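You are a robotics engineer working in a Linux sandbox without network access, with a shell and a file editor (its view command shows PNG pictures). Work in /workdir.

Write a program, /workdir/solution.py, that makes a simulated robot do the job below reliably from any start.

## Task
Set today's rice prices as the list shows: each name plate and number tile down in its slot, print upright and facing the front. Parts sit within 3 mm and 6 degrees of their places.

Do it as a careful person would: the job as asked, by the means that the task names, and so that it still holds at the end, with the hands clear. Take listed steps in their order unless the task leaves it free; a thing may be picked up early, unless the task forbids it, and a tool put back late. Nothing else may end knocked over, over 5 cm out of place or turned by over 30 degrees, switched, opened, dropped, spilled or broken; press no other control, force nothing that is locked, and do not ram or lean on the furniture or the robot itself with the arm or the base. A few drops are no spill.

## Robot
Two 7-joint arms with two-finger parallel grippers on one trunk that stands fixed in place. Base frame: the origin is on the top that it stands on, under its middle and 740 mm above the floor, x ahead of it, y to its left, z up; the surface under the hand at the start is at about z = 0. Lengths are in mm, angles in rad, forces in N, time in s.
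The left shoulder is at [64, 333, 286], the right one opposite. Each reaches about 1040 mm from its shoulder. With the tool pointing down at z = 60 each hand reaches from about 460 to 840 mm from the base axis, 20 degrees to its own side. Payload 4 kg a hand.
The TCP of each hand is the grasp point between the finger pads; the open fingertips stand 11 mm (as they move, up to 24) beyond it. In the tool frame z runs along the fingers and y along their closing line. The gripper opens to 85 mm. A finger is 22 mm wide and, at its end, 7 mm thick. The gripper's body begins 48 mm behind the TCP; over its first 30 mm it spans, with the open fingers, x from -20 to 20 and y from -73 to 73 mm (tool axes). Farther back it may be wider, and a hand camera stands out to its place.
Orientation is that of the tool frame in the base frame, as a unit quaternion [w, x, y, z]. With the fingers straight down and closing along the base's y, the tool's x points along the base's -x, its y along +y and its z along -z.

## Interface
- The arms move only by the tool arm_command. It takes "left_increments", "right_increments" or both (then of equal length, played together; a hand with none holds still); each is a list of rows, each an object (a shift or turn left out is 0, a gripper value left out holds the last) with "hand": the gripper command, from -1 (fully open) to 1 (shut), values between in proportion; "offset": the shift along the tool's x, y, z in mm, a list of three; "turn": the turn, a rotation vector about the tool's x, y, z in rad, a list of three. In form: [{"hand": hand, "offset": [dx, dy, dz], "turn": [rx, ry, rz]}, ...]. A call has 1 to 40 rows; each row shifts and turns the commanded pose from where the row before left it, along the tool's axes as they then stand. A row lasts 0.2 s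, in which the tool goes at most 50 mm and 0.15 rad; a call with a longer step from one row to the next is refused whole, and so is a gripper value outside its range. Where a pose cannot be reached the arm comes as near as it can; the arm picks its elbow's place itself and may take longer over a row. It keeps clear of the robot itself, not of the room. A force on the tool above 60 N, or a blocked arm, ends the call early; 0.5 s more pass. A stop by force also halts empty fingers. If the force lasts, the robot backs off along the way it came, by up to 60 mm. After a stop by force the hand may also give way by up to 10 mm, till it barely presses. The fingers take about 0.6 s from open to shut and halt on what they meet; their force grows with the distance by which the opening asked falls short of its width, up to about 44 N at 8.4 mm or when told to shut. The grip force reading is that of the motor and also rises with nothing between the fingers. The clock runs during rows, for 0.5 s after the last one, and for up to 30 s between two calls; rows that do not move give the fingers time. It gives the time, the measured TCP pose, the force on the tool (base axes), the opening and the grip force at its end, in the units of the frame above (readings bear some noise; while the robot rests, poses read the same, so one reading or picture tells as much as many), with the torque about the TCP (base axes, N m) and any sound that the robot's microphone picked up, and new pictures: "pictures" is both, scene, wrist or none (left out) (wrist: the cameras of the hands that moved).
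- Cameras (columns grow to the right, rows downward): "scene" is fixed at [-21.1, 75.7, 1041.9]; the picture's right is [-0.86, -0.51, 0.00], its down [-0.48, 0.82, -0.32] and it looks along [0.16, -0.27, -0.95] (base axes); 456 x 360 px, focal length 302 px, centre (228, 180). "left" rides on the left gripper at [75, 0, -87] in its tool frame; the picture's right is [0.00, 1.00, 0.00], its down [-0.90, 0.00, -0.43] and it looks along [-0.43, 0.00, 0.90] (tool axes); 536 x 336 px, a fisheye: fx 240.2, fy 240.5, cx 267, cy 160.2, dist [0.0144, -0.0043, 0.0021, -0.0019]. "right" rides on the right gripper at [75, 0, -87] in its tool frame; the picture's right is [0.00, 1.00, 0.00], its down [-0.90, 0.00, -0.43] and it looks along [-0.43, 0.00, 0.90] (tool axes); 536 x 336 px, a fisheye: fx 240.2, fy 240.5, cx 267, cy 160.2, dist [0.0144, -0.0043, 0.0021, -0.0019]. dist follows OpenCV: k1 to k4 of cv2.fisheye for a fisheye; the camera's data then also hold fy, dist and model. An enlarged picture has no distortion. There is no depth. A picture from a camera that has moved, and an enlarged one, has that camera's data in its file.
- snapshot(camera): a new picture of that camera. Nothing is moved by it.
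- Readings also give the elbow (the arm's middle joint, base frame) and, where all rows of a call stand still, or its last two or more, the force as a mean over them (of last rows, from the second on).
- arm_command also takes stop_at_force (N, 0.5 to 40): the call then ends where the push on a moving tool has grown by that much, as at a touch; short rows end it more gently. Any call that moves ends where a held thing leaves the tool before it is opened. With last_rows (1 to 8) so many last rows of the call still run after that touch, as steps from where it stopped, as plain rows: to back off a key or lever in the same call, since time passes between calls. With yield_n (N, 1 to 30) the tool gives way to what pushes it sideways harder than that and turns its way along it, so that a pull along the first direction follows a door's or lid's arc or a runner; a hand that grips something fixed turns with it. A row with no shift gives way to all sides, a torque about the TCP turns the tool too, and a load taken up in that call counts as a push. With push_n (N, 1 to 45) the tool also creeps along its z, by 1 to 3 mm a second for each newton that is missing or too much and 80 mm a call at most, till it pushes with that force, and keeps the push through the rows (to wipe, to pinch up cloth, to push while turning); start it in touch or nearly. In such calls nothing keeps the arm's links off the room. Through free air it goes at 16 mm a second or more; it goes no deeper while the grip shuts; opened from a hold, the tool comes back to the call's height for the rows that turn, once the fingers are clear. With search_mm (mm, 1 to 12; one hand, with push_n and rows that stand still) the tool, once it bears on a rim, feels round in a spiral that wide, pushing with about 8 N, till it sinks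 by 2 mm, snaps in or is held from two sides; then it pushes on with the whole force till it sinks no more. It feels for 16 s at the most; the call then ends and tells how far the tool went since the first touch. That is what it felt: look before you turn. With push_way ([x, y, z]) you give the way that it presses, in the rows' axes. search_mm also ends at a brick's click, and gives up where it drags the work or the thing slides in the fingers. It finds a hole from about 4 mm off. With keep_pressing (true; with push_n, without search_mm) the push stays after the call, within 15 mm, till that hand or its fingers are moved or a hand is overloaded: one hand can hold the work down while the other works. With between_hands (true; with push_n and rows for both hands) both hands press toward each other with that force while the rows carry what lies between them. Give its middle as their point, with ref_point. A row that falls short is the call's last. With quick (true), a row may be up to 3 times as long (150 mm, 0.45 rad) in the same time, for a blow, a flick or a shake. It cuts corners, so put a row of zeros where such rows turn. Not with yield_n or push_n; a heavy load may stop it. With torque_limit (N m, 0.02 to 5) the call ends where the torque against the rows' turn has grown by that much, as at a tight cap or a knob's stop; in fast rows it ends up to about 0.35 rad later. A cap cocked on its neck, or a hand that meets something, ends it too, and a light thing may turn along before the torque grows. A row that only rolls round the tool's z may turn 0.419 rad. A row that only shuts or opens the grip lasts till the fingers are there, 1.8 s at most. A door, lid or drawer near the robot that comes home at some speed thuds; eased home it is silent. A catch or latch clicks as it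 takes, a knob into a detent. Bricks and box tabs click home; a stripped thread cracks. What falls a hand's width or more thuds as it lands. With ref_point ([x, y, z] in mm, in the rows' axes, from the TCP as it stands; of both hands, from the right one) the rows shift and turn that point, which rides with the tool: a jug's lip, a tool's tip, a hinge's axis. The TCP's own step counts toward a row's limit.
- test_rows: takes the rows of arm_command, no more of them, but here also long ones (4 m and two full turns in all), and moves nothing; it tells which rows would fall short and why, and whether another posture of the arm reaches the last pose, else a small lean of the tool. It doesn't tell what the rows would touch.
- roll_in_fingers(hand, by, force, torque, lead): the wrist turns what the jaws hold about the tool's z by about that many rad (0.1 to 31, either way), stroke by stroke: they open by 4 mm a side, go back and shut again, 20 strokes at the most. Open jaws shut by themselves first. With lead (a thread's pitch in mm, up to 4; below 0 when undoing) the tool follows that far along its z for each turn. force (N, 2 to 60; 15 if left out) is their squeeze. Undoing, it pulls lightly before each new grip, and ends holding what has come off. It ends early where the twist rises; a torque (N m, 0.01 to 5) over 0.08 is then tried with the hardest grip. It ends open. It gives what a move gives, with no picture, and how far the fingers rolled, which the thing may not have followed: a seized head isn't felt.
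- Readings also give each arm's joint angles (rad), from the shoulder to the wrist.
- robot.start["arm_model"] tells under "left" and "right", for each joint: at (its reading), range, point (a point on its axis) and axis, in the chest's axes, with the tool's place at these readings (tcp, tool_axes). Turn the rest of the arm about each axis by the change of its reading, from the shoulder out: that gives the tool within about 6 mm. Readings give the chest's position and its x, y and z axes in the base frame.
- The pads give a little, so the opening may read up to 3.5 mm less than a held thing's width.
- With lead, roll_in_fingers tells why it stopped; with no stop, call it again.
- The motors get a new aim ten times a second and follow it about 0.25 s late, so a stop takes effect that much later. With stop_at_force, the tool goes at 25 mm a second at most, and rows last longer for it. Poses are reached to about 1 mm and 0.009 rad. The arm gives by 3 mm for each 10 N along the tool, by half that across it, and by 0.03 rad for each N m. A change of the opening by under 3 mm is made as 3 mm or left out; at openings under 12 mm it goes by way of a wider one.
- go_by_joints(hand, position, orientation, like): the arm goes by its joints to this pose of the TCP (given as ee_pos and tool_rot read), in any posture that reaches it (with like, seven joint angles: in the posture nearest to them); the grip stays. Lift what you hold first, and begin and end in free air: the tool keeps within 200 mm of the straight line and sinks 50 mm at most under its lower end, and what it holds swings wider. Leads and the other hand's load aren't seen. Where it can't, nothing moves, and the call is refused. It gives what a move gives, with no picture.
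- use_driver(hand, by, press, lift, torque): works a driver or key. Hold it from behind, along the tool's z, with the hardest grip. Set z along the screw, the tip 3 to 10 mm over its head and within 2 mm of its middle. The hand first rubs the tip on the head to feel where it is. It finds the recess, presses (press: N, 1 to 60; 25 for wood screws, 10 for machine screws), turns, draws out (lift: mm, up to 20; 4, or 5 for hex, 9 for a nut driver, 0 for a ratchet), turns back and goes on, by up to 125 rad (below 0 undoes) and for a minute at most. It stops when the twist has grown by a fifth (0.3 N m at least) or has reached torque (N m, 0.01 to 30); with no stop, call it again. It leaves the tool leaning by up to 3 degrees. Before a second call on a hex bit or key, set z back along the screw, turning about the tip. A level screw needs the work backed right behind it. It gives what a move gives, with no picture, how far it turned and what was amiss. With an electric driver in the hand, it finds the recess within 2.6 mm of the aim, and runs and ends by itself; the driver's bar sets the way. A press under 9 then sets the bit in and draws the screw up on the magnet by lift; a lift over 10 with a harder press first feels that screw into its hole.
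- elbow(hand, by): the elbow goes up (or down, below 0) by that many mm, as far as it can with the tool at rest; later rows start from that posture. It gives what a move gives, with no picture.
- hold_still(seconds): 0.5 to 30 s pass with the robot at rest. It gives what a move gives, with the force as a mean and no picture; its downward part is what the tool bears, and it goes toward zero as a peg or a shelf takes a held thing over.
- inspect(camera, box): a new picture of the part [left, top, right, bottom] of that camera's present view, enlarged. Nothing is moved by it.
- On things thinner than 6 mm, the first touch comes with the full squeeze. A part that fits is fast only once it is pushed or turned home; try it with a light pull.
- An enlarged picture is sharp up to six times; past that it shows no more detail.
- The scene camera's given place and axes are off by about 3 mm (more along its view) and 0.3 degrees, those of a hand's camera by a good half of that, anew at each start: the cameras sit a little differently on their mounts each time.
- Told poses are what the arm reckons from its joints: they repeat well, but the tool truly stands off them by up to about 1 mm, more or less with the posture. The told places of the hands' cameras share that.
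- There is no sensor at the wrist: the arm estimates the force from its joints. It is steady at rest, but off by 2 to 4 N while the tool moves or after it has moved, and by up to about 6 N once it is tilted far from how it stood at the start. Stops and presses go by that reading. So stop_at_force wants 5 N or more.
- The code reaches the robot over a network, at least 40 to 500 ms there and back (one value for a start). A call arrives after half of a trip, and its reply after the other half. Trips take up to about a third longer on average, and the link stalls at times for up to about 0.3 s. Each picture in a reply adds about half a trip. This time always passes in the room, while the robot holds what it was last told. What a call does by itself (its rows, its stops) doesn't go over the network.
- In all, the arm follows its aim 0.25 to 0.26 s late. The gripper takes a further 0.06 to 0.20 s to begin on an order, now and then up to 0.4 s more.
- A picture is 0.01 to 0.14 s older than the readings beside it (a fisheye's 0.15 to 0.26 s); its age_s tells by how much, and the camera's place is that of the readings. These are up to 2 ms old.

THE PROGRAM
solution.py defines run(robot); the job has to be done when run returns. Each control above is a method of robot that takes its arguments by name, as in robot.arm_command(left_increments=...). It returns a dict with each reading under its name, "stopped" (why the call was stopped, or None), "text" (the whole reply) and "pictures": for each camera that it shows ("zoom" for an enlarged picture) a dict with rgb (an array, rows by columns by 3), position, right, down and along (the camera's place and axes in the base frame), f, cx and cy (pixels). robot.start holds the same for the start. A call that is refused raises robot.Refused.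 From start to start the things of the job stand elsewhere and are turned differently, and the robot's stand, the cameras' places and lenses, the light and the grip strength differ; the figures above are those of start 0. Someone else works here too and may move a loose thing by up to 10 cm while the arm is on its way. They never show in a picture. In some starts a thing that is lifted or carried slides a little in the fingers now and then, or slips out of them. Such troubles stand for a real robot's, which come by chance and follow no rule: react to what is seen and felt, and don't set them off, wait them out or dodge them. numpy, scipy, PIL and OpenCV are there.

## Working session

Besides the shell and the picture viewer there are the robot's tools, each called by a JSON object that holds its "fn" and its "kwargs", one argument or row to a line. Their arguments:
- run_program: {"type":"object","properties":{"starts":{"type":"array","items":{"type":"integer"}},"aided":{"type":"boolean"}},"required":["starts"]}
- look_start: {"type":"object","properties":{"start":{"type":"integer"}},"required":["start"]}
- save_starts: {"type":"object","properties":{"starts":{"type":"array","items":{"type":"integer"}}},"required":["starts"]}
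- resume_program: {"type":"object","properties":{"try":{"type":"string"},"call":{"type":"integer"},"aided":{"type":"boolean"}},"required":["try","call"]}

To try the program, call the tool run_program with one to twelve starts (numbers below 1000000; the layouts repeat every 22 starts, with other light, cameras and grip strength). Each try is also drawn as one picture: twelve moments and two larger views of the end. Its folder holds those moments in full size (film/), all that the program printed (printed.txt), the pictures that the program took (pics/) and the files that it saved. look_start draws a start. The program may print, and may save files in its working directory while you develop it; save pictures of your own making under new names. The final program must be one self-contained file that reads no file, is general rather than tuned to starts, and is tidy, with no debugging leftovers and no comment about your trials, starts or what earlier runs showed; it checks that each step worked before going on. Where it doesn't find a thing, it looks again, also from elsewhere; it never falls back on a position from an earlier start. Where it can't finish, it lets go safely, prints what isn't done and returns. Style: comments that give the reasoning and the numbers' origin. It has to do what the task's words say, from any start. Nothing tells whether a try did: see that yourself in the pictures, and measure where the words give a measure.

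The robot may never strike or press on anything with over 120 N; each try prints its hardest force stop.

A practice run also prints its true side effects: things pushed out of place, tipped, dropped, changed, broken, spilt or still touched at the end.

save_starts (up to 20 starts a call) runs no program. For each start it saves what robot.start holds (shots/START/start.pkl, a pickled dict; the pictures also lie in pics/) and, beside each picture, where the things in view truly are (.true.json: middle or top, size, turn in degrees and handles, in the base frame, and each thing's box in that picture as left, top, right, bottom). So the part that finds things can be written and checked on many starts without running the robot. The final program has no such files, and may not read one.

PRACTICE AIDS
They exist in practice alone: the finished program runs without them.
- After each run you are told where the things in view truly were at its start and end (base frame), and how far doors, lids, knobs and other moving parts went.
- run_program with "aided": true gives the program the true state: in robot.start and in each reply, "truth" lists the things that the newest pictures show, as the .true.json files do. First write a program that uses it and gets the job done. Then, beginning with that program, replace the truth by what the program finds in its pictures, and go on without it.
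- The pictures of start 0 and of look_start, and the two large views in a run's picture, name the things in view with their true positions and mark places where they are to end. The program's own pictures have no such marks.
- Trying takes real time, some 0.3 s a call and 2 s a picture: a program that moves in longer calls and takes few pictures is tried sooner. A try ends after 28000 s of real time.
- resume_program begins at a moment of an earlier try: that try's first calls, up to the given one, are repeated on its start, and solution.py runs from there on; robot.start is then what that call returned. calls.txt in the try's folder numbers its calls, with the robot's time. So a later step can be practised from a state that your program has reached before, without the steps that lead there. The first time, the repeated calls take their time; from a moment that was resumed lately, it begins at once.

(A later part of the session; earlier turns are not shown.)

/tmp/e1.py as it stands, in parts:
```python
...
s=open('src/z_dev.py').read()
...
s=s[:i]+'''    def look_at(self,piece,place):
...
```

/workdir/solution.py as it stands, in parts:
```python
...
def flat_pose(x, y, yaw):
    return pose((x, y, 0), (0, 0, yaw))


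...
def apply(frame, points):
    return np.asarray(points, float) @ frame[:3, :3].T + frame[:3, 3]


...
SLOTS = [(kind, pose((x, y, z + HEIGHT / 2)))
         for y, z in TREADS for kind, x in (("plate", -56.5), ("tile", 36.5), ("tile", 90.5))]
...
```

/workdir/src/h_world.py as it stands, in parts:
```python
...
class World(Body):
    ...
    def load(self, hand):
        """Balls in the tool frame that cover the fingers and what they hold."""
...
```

View /tmp/last12b.png

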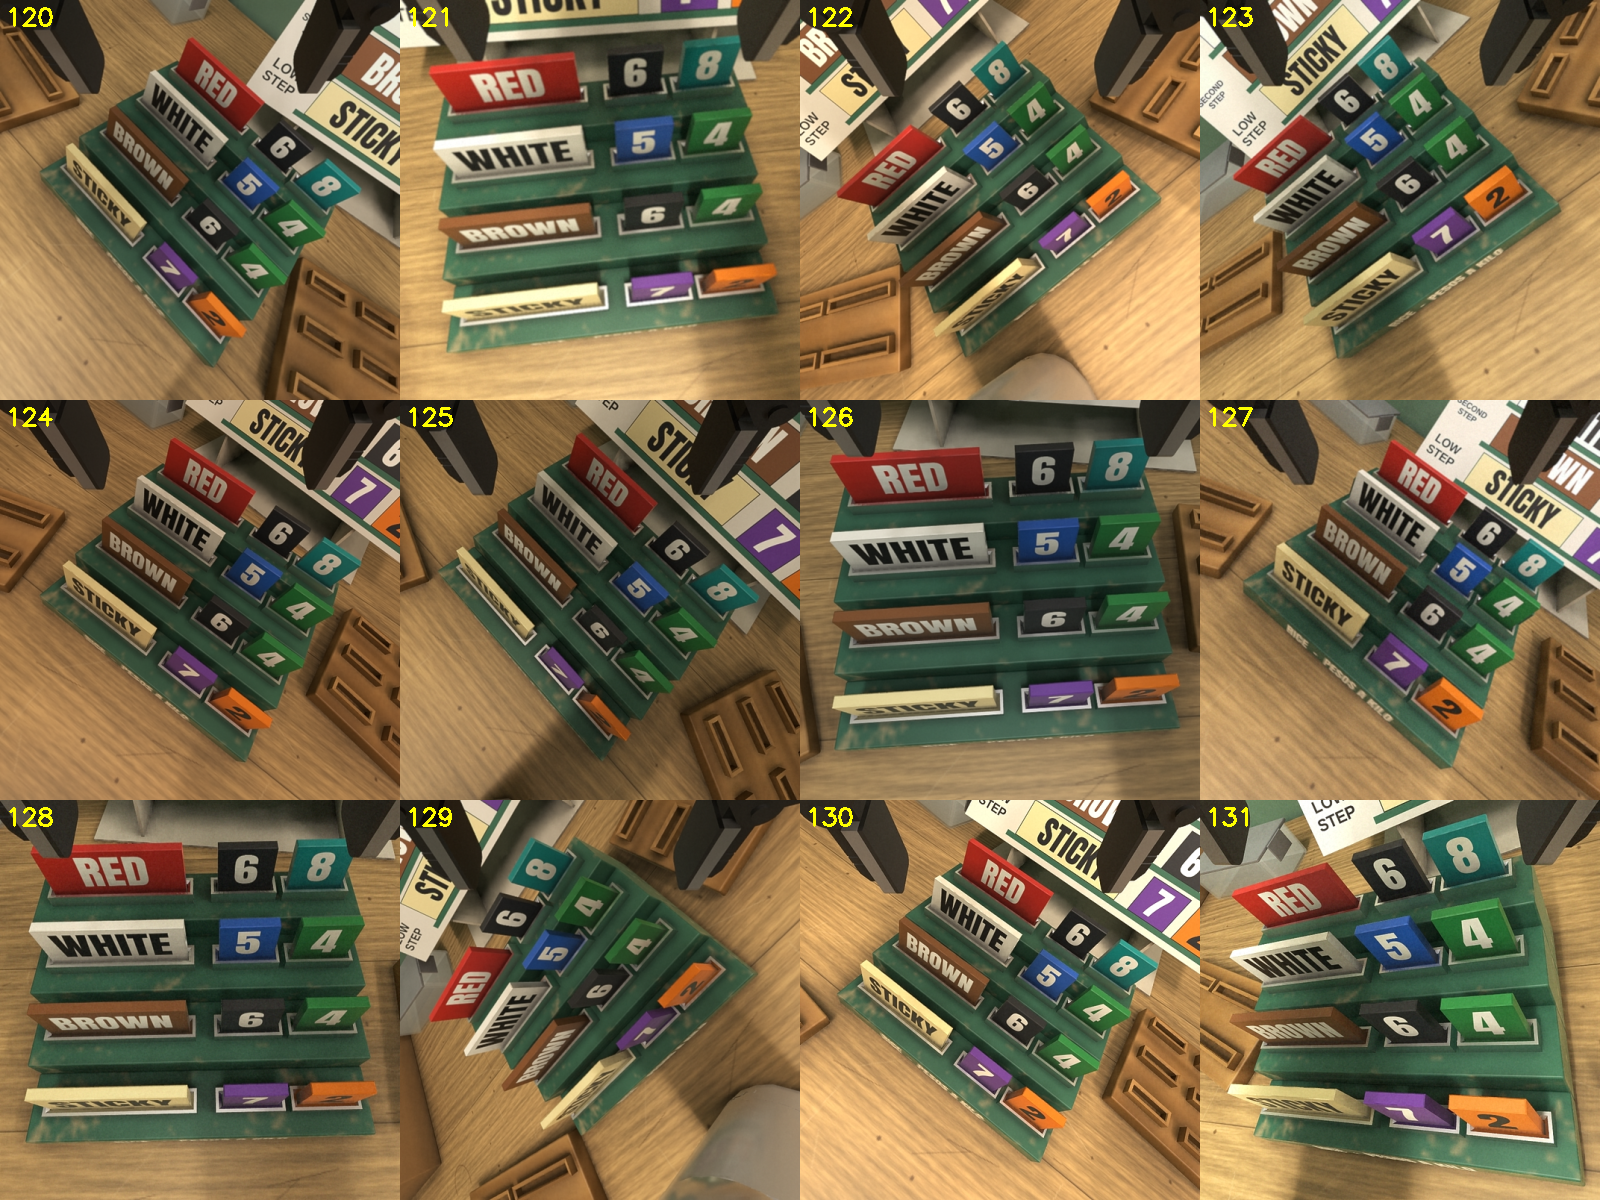

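View /tmp/shown.png

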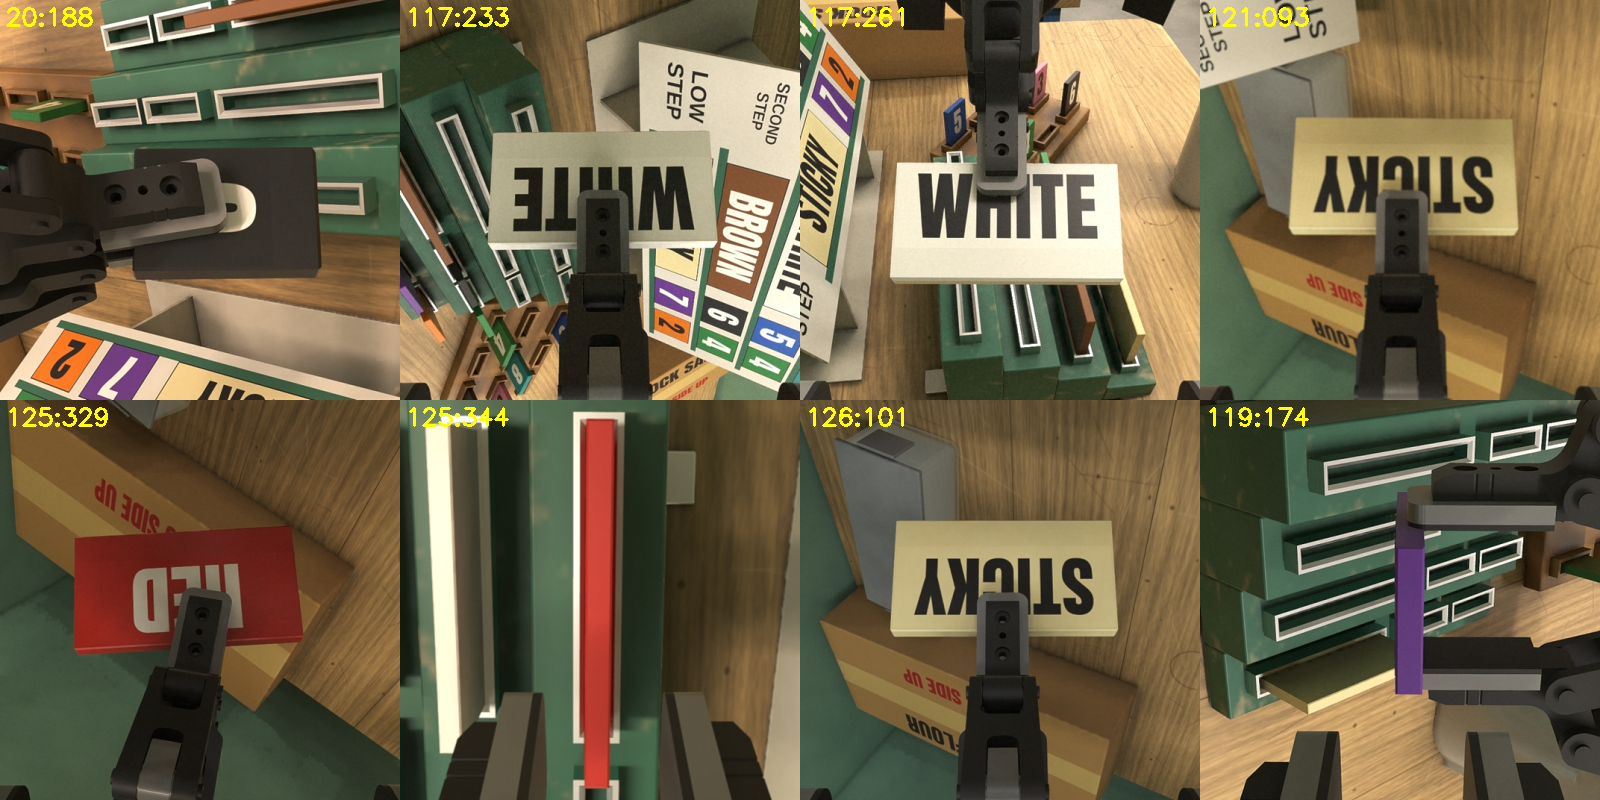

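View /tmp/sheet119.png

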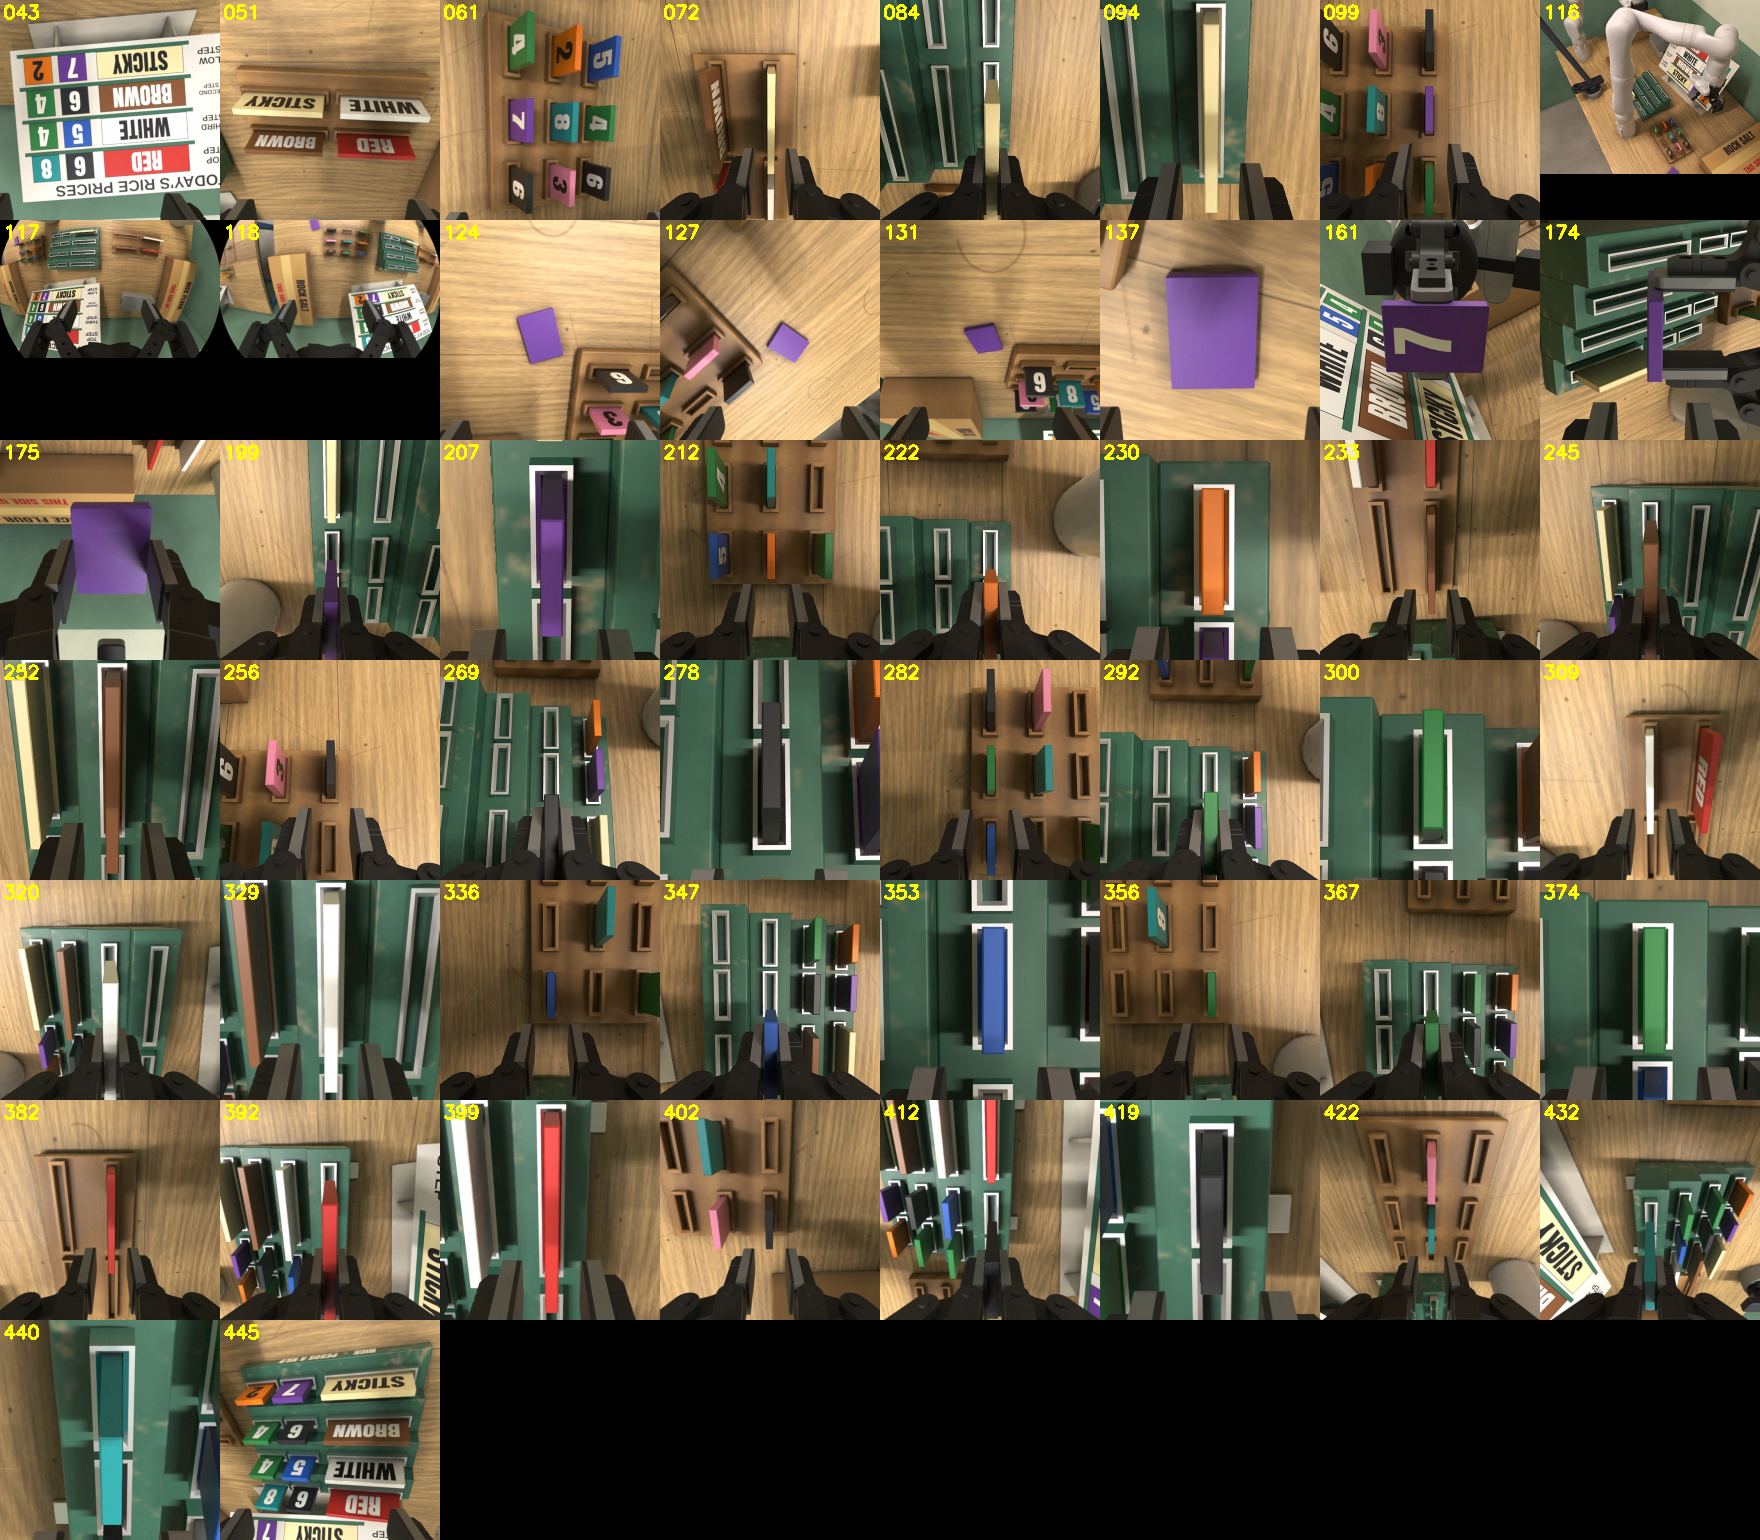

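{"fn": "save_starts", "kwargs": {
  "starts": [20,21]
}}

```text
shots/20: start.pkl, pics/000_scene.true.json, pics/000_right.true.json, pics/000_left.true.json
shots/21: start.pkl, pics/000_scene.true.json, pics/000_right.true.json, pics/000_left.true.json
```

```bash
cd /workdir && ls shots | tr '\n' ' '; ls shots/3 shots/3/pics; python3 - <<'EOF'
import glob, json, collections
c=collections.Counter()
for f in glob.glob('/workdir/shots/*/pics/*.true.json')+glob.glob('/workdir/shots/*/*.true.json'):
    j=json.load(open(f)); it=j if isinstance(j,list) else j.get('things',j)
    for t in it: c[t['name'] if isinstance(t,dict) else t]+=1
print(c); print(str(j)[:600])
EOF
```

```text
0 1 10 11 12 13 14 15 16 17 18 19 2 20 21 22 23 24 25 26 27 28 29 3 30 31 32 33 34 35 36 37 38 39 4 40 41 44 45 46 47 48 49 5 50 51 52 53 54 55 56 57 58 59 6 60 61 62 63 66 67 68 69 7 70 71 72 73 74 75 76 77 78 79 8 80 81 82 83 84 85 9 shots/3:
frames.pkl
pics
start.pkl

shots/3/pics:
000_left.json
000_left.png
000_left.true.json
000_right.json
000_right.png
000_right.true.json
000_scene.json
000_scene.png
000_scene.true.json
Counter({'number four tile': 492, 'number six tile': 492, 'red rice plate': 246, 'white rice plate': 246, 'brown rice plate': 246, 'sticky rice plate': 246, 'number five tile': 246, 'number two tile': 246, 'number eight tile': 246, 'number seven tile': 246, 'right clip': 222, 'rice price list': 207, 'number three tile': 186, 'box lid': 120, 'digit holder': 120, 'salt carton': 39, 'clip box': 36, 'left clip': 33, 'plate holder': 21})
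{'time_s': 0.0, 'things': [{'name': 'red rice plate', 'centre': [329.0, 574.0, 48.0], 'size': [100.0, 7.0, 56.0], 'yaw': -116.0, 'tilt': 0, 'foot_top_z': [20.0, 76.0], 'box': [231, 24, 295, 57]}, {'name': 'white rice plate', 'centre': [278.0, 598.0, 48.0], 'size': [100.0, 7.0, 56.0], 'yaw': -116.0, 'tilt': 0, 'foot_top_z': [20.0, 76.0], 'box': [247, -7, 311, 28]}, {'name': 'brown rice plate', 'centre': [276.0, 466.0, 48.0], 'size': [100.0, 7.0, 56.0], 'yaw': -116.0, 'tilt': 0, 'foot_top_z': [20.0, 76.0], 'box': [159, -7, 231, 34]}, {'name': 'sticky rice plate', 'centre': [226.0, 490.0, 48.0], 
```

```bash
cd /workdir && cat > /tmp/meas.py <<'EOF'
import numpy as np, solution as s
from scipy.optimize import least_squares
# x y z -yaw in the reply's order: red white brown sticky five two four four eight seven six six
D={20:"376 -85 122 85 330 -88 98 85 284 -92 74 85 238 -96 50 85 338 -181 98 85 250 -243 50 85 342 -235 98 85 296 -238 74 85 388 -231 122 85 245 -188 50 85 292 -185 74 85 384 -177 122 85",
21:"314 376 122 86 269 373 98 85 223 369 74 86 177 366 50 86 276 280 98 86 188 219 50 85 234 222 74 85 280 226 98 85 326 229 122 86 184 273 50 85 322 283 122 86 230 276 74 85",
110:"373 -77 122 87 328 -80 98 87 282 -83 74 87 236 -85 50 87 332 -173 98 87 243 -232 50 87 335 -227 98 87 289 -230 74 87 381 -225 122 87 241 -178 50 87 287 -176 74 87 378 -170 122 87",
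111:"388 -159 122 86 342 -163 98 86 296 -166 74 86 250 -169 50 86 348 -256 98 86 260 -316 50 86 352 -309 98 86 306 -313 74 86 397 -306 122 86 257 -262 50 86 303 -259 74 86 394 -252 122 86",
112:"353 325 122 96 307 329 98 96 262 335 74 96 216 339 50 96 298 237 98 96 201 193 50 96 292 183 98 96 246 188 74 96 338 178 122 96 206 247 50 97 252 241 74 96 344 231 122 96",
113:"323 -164 122 88 277 -166 98 88 231 -167 74 88 185 -170 50 88 280 -259 98 88 190 -317 50 88 236 -314 74 88 282 -313 98 88 328 -311 122 88 188 -263 50 88 326 -257 122 89 234 -261 74 88",
114:"341 -142 122 86 295 -145 98 86 249 -150 74 86 204 -152 50 86 302 -239 98 86 214 -299 50 86 306 -293 98 86 260 -296 74 86 352 -289 122 86 209 -246 50 86 256 -242 74 86 348 -236 122 86",
115:"349 -219 122 94 303 -217 98 94 257 -213 74 94 211 -210 50 94 296 -308 98 94 200 -356 50 94 246 -360 74 94 292 -363 98 94 338 -366 122 95 204 -302 50 94 250 -305 74 94 342 -313 122 94",
116:"339 -224 122 90 293 -224 98 90 247 -225 74 90 200 -225 50 90 293 -318 98 90 201 -372 50 90 247 -372 74 90 293 -372 98 90 339 -372 122 90 201 -317 50 90 247 -317 74 90 339 -318 122 90",
117:"358 -82 122 83 312 -87 98 84 266 -93 74 84 221 -98 50 84 322 -180 98 84 237 -245 50 83 329 -234 98 83 283 -239 74 83 375 -228 122 83 231 -191 50 83 277 -185 74 84 368 -174 122 83",
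118:"380 -53 122 85 334 -57 98 85 288 -62 74 86 242 -65 50 86 342 -151 98 85 254 -212 50 85 346 -205 98 85 300 -208 74 86 392 -201 122 86 250 -158 50 86 296 -155 74 85 388 -147 122 85",
119:"322 -144 122 90 276 -144 98 90 230 -144 74 91 184 -144 50 91 275 -238 98 91 183 -291 50 91 275 -292 98 90 229 -291 74 91 321 -292 122 91 183 -237 50 91 321 -237 122 90 229 -237 74 91",
120:"335 -142 122 94 289 -139 98 94 243 -137 74 94 197 -134 50 94 283 -233 98 94 188 -281 50 94 234 -283 74 94 280 -287 98 94 326 -289 122 93 192 -226 50 94 329 -235 122 94 238 -229 74 94",
121:"381 -133 122 83 335 -139 98 83 289 -145 74 84 243 -150 50 83 346 -231 98 83 260 -296 50 83 352 -285 98 83 306 -290 74 83 398 -280 122 83 254 -242 50 83 391 -226 122 84 300 -237 74 83",
122:"295 288 122 95 249 291 98 95 203 296 74 95 157 299 50 95 241 199 98 94 145 153 50 95 191 149 74 94 237 145 98 95 283 141 122 95 149 206 50 94 287 195 122 95 195 203 74 94",
123:"335 281 122 96 290 285 98 96 244 290 74 96 198 294 50 96 280 192 98 96 184 149 50 96 229 144 74 96 275 139 98 96 321 134 122 96 189 201 50 96 326 187 122 96 235 197 74 96",
124:"367 -116 122 85 321 -120 98 85 275 -125 74 85 230 -129 50 85 330 -213 98 85 243 -276 50 85 334 -267 98 85 289 -271 74 85 380 -262 122 85 238 -222 50 85 284 -217 74 85 375 -209 122 85",
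125:"341 -178 122 93 295 -176 98 93 249 -173 74 93 203 -171 50 93 291 -268 98 93 196 -318 50 92 288 -323 98 93 242 -320 74 93 334 -324 122 93 198 -264 50 93 245 -267 74 93 337 -270 122 93",
126:"356 -139 122 86 309 -142 98 86 264 -146 74 86 218 -149 50 86 315 -235 98 86 227 -296 50 86 319 -289 98 86 273 -292 74 86 365 -287 122 86 223 -242 50 86 269 -239 74 86 361 -233 122 86",
127:"332 -107 122 91 285 -106 98 91 240 -106 74 91 193 -105 50 91 284 -199 98 91 191 -252 50 91 237 -253 74 91 283 -253 98 91 329 -255 122 91 191 -198 50 91 238 -199 74 91 330 -200 122 91",
128:"360 -217 122 89 314 -218 98 89 268 -219 74 89 222 -220 50 89 315 -311 98 89 224 -367 50 89 270 -366 74 89 316 -365 98 89 363 -363 122 89 223 -313 50 89 269 -312 74 89 361 -311 122 89",
129:"325 -246 122 92 279 -244 98 92 233 -243 74 92 187 -240 50 92 275 -337 98 92 181 -387 50 92 227 -389 74 92 273 -391 98 92 319 -393 122 92 183 -334 50 92 229 -335 74 92 321 -338 122 93",
130:"376 -85 122 85 330 -88 98 86 284 -92 74 85 239 -95 50 85 338 -181 98 85 250 -242 50 85 342 -235 98 85 296 -239 74 85 388 -230 122 85 246 -188 50 85 292 -184 74 85 384 -177 122 85",
131:"315 375 122 86 268 372 98 86 223 368 74 86 177 365 50 86 276 280 98 86 188 219 50 86 234 221 74 86 280 225 98 86 325 229 122 85 184 273 50 86 322 283 122 86 230 276 74 86"}
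names="red white brown sticky 5 2 4 4 8 7 6 6".split()
want="sticky 7 2 brown 6 4 white 5 4 red 6 8".split()
for k,v in D.items():
    a=np.array(v.split(),float).reshape(12,4)
    idx=[min((i for i in range(12) if want[i]==n),key=lambda i:abs(s.SLOTS[i][1][2,3]-r[2])) for n,r in zip(names,a)]
    assert sorted(idx)==list(range(12))
    P=np.array([s.SLOTS[i][1][:3,3] for i in idx])
    f=least_squares(lambda p:(s.apply(s.flat_pose(*p),P)-a[:,:3]).ravel(),[*a[:,:2].mean(0),-1.57])
    print(k,'worst %.1f mm  %.1f deg'%(np.linalg.norm(f.fun.reshape(12,3),axis=1).max(),np.abs(np.degrees(f.x[2])+a[:,3]).max()))
EOF
PYTHONPATH=/workdir python3 /tmp/meas.py; cmp solution.py keep/final_c.py && echo "final file unchanged"
```

```text
final file unchangedTraceback (most recent call last):
  File "/tmp/meas.py", line 1, in <module>
    import numpy as np, solution as s
  File "/workdir/solution.py", line 16, in <module>
    import cv2
ModuleNotFoundError: No module named 'cv2'
```

```bash
cd /workdir && python3 - < /tmp/meas.py
```

```text
20 worst 1.0 mm  0.3 deg
21 worst 0.7 mm  0.7 deg
110 worst 0.9 mm  0.0 deg
111 worst 0.9 mm  0.0 deg
112 worst 1.1 mm  0.9 deg
113 worst 0.8 mm  1.1 deg
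114 worst 1.3 mm  0.2 deg
115 worst 1.0 mm  0.8 deg
116 worst 0.9 mm  0.1 deg
117 worst 0.9 mm  0.7 deg
118 worst 1.1 mm  0.7 deg
119 worst 0.7 mm  0.7 deg
120 worst 0.8 mm  0.5 deg
121 worst 0.9 mm  0.7 deg
122 worst 0.7 mm  0.7 deg
123 worst 1.1 mm  0.2 deg
124 worst 0.7 mm  0.3 deg
125 worst 0.8 mm  0.7 deg
126 worst 1.1 mm  0.3 deg
127 worst 0.9 mm  0.1 deg
128 worst 1.5 mm  0.0 deg
129 worst 0.8 mm  0.7 deg
130 worst 0.9 mm  0.6 deg
131 worst 1.0 mm  0.7 deg
```

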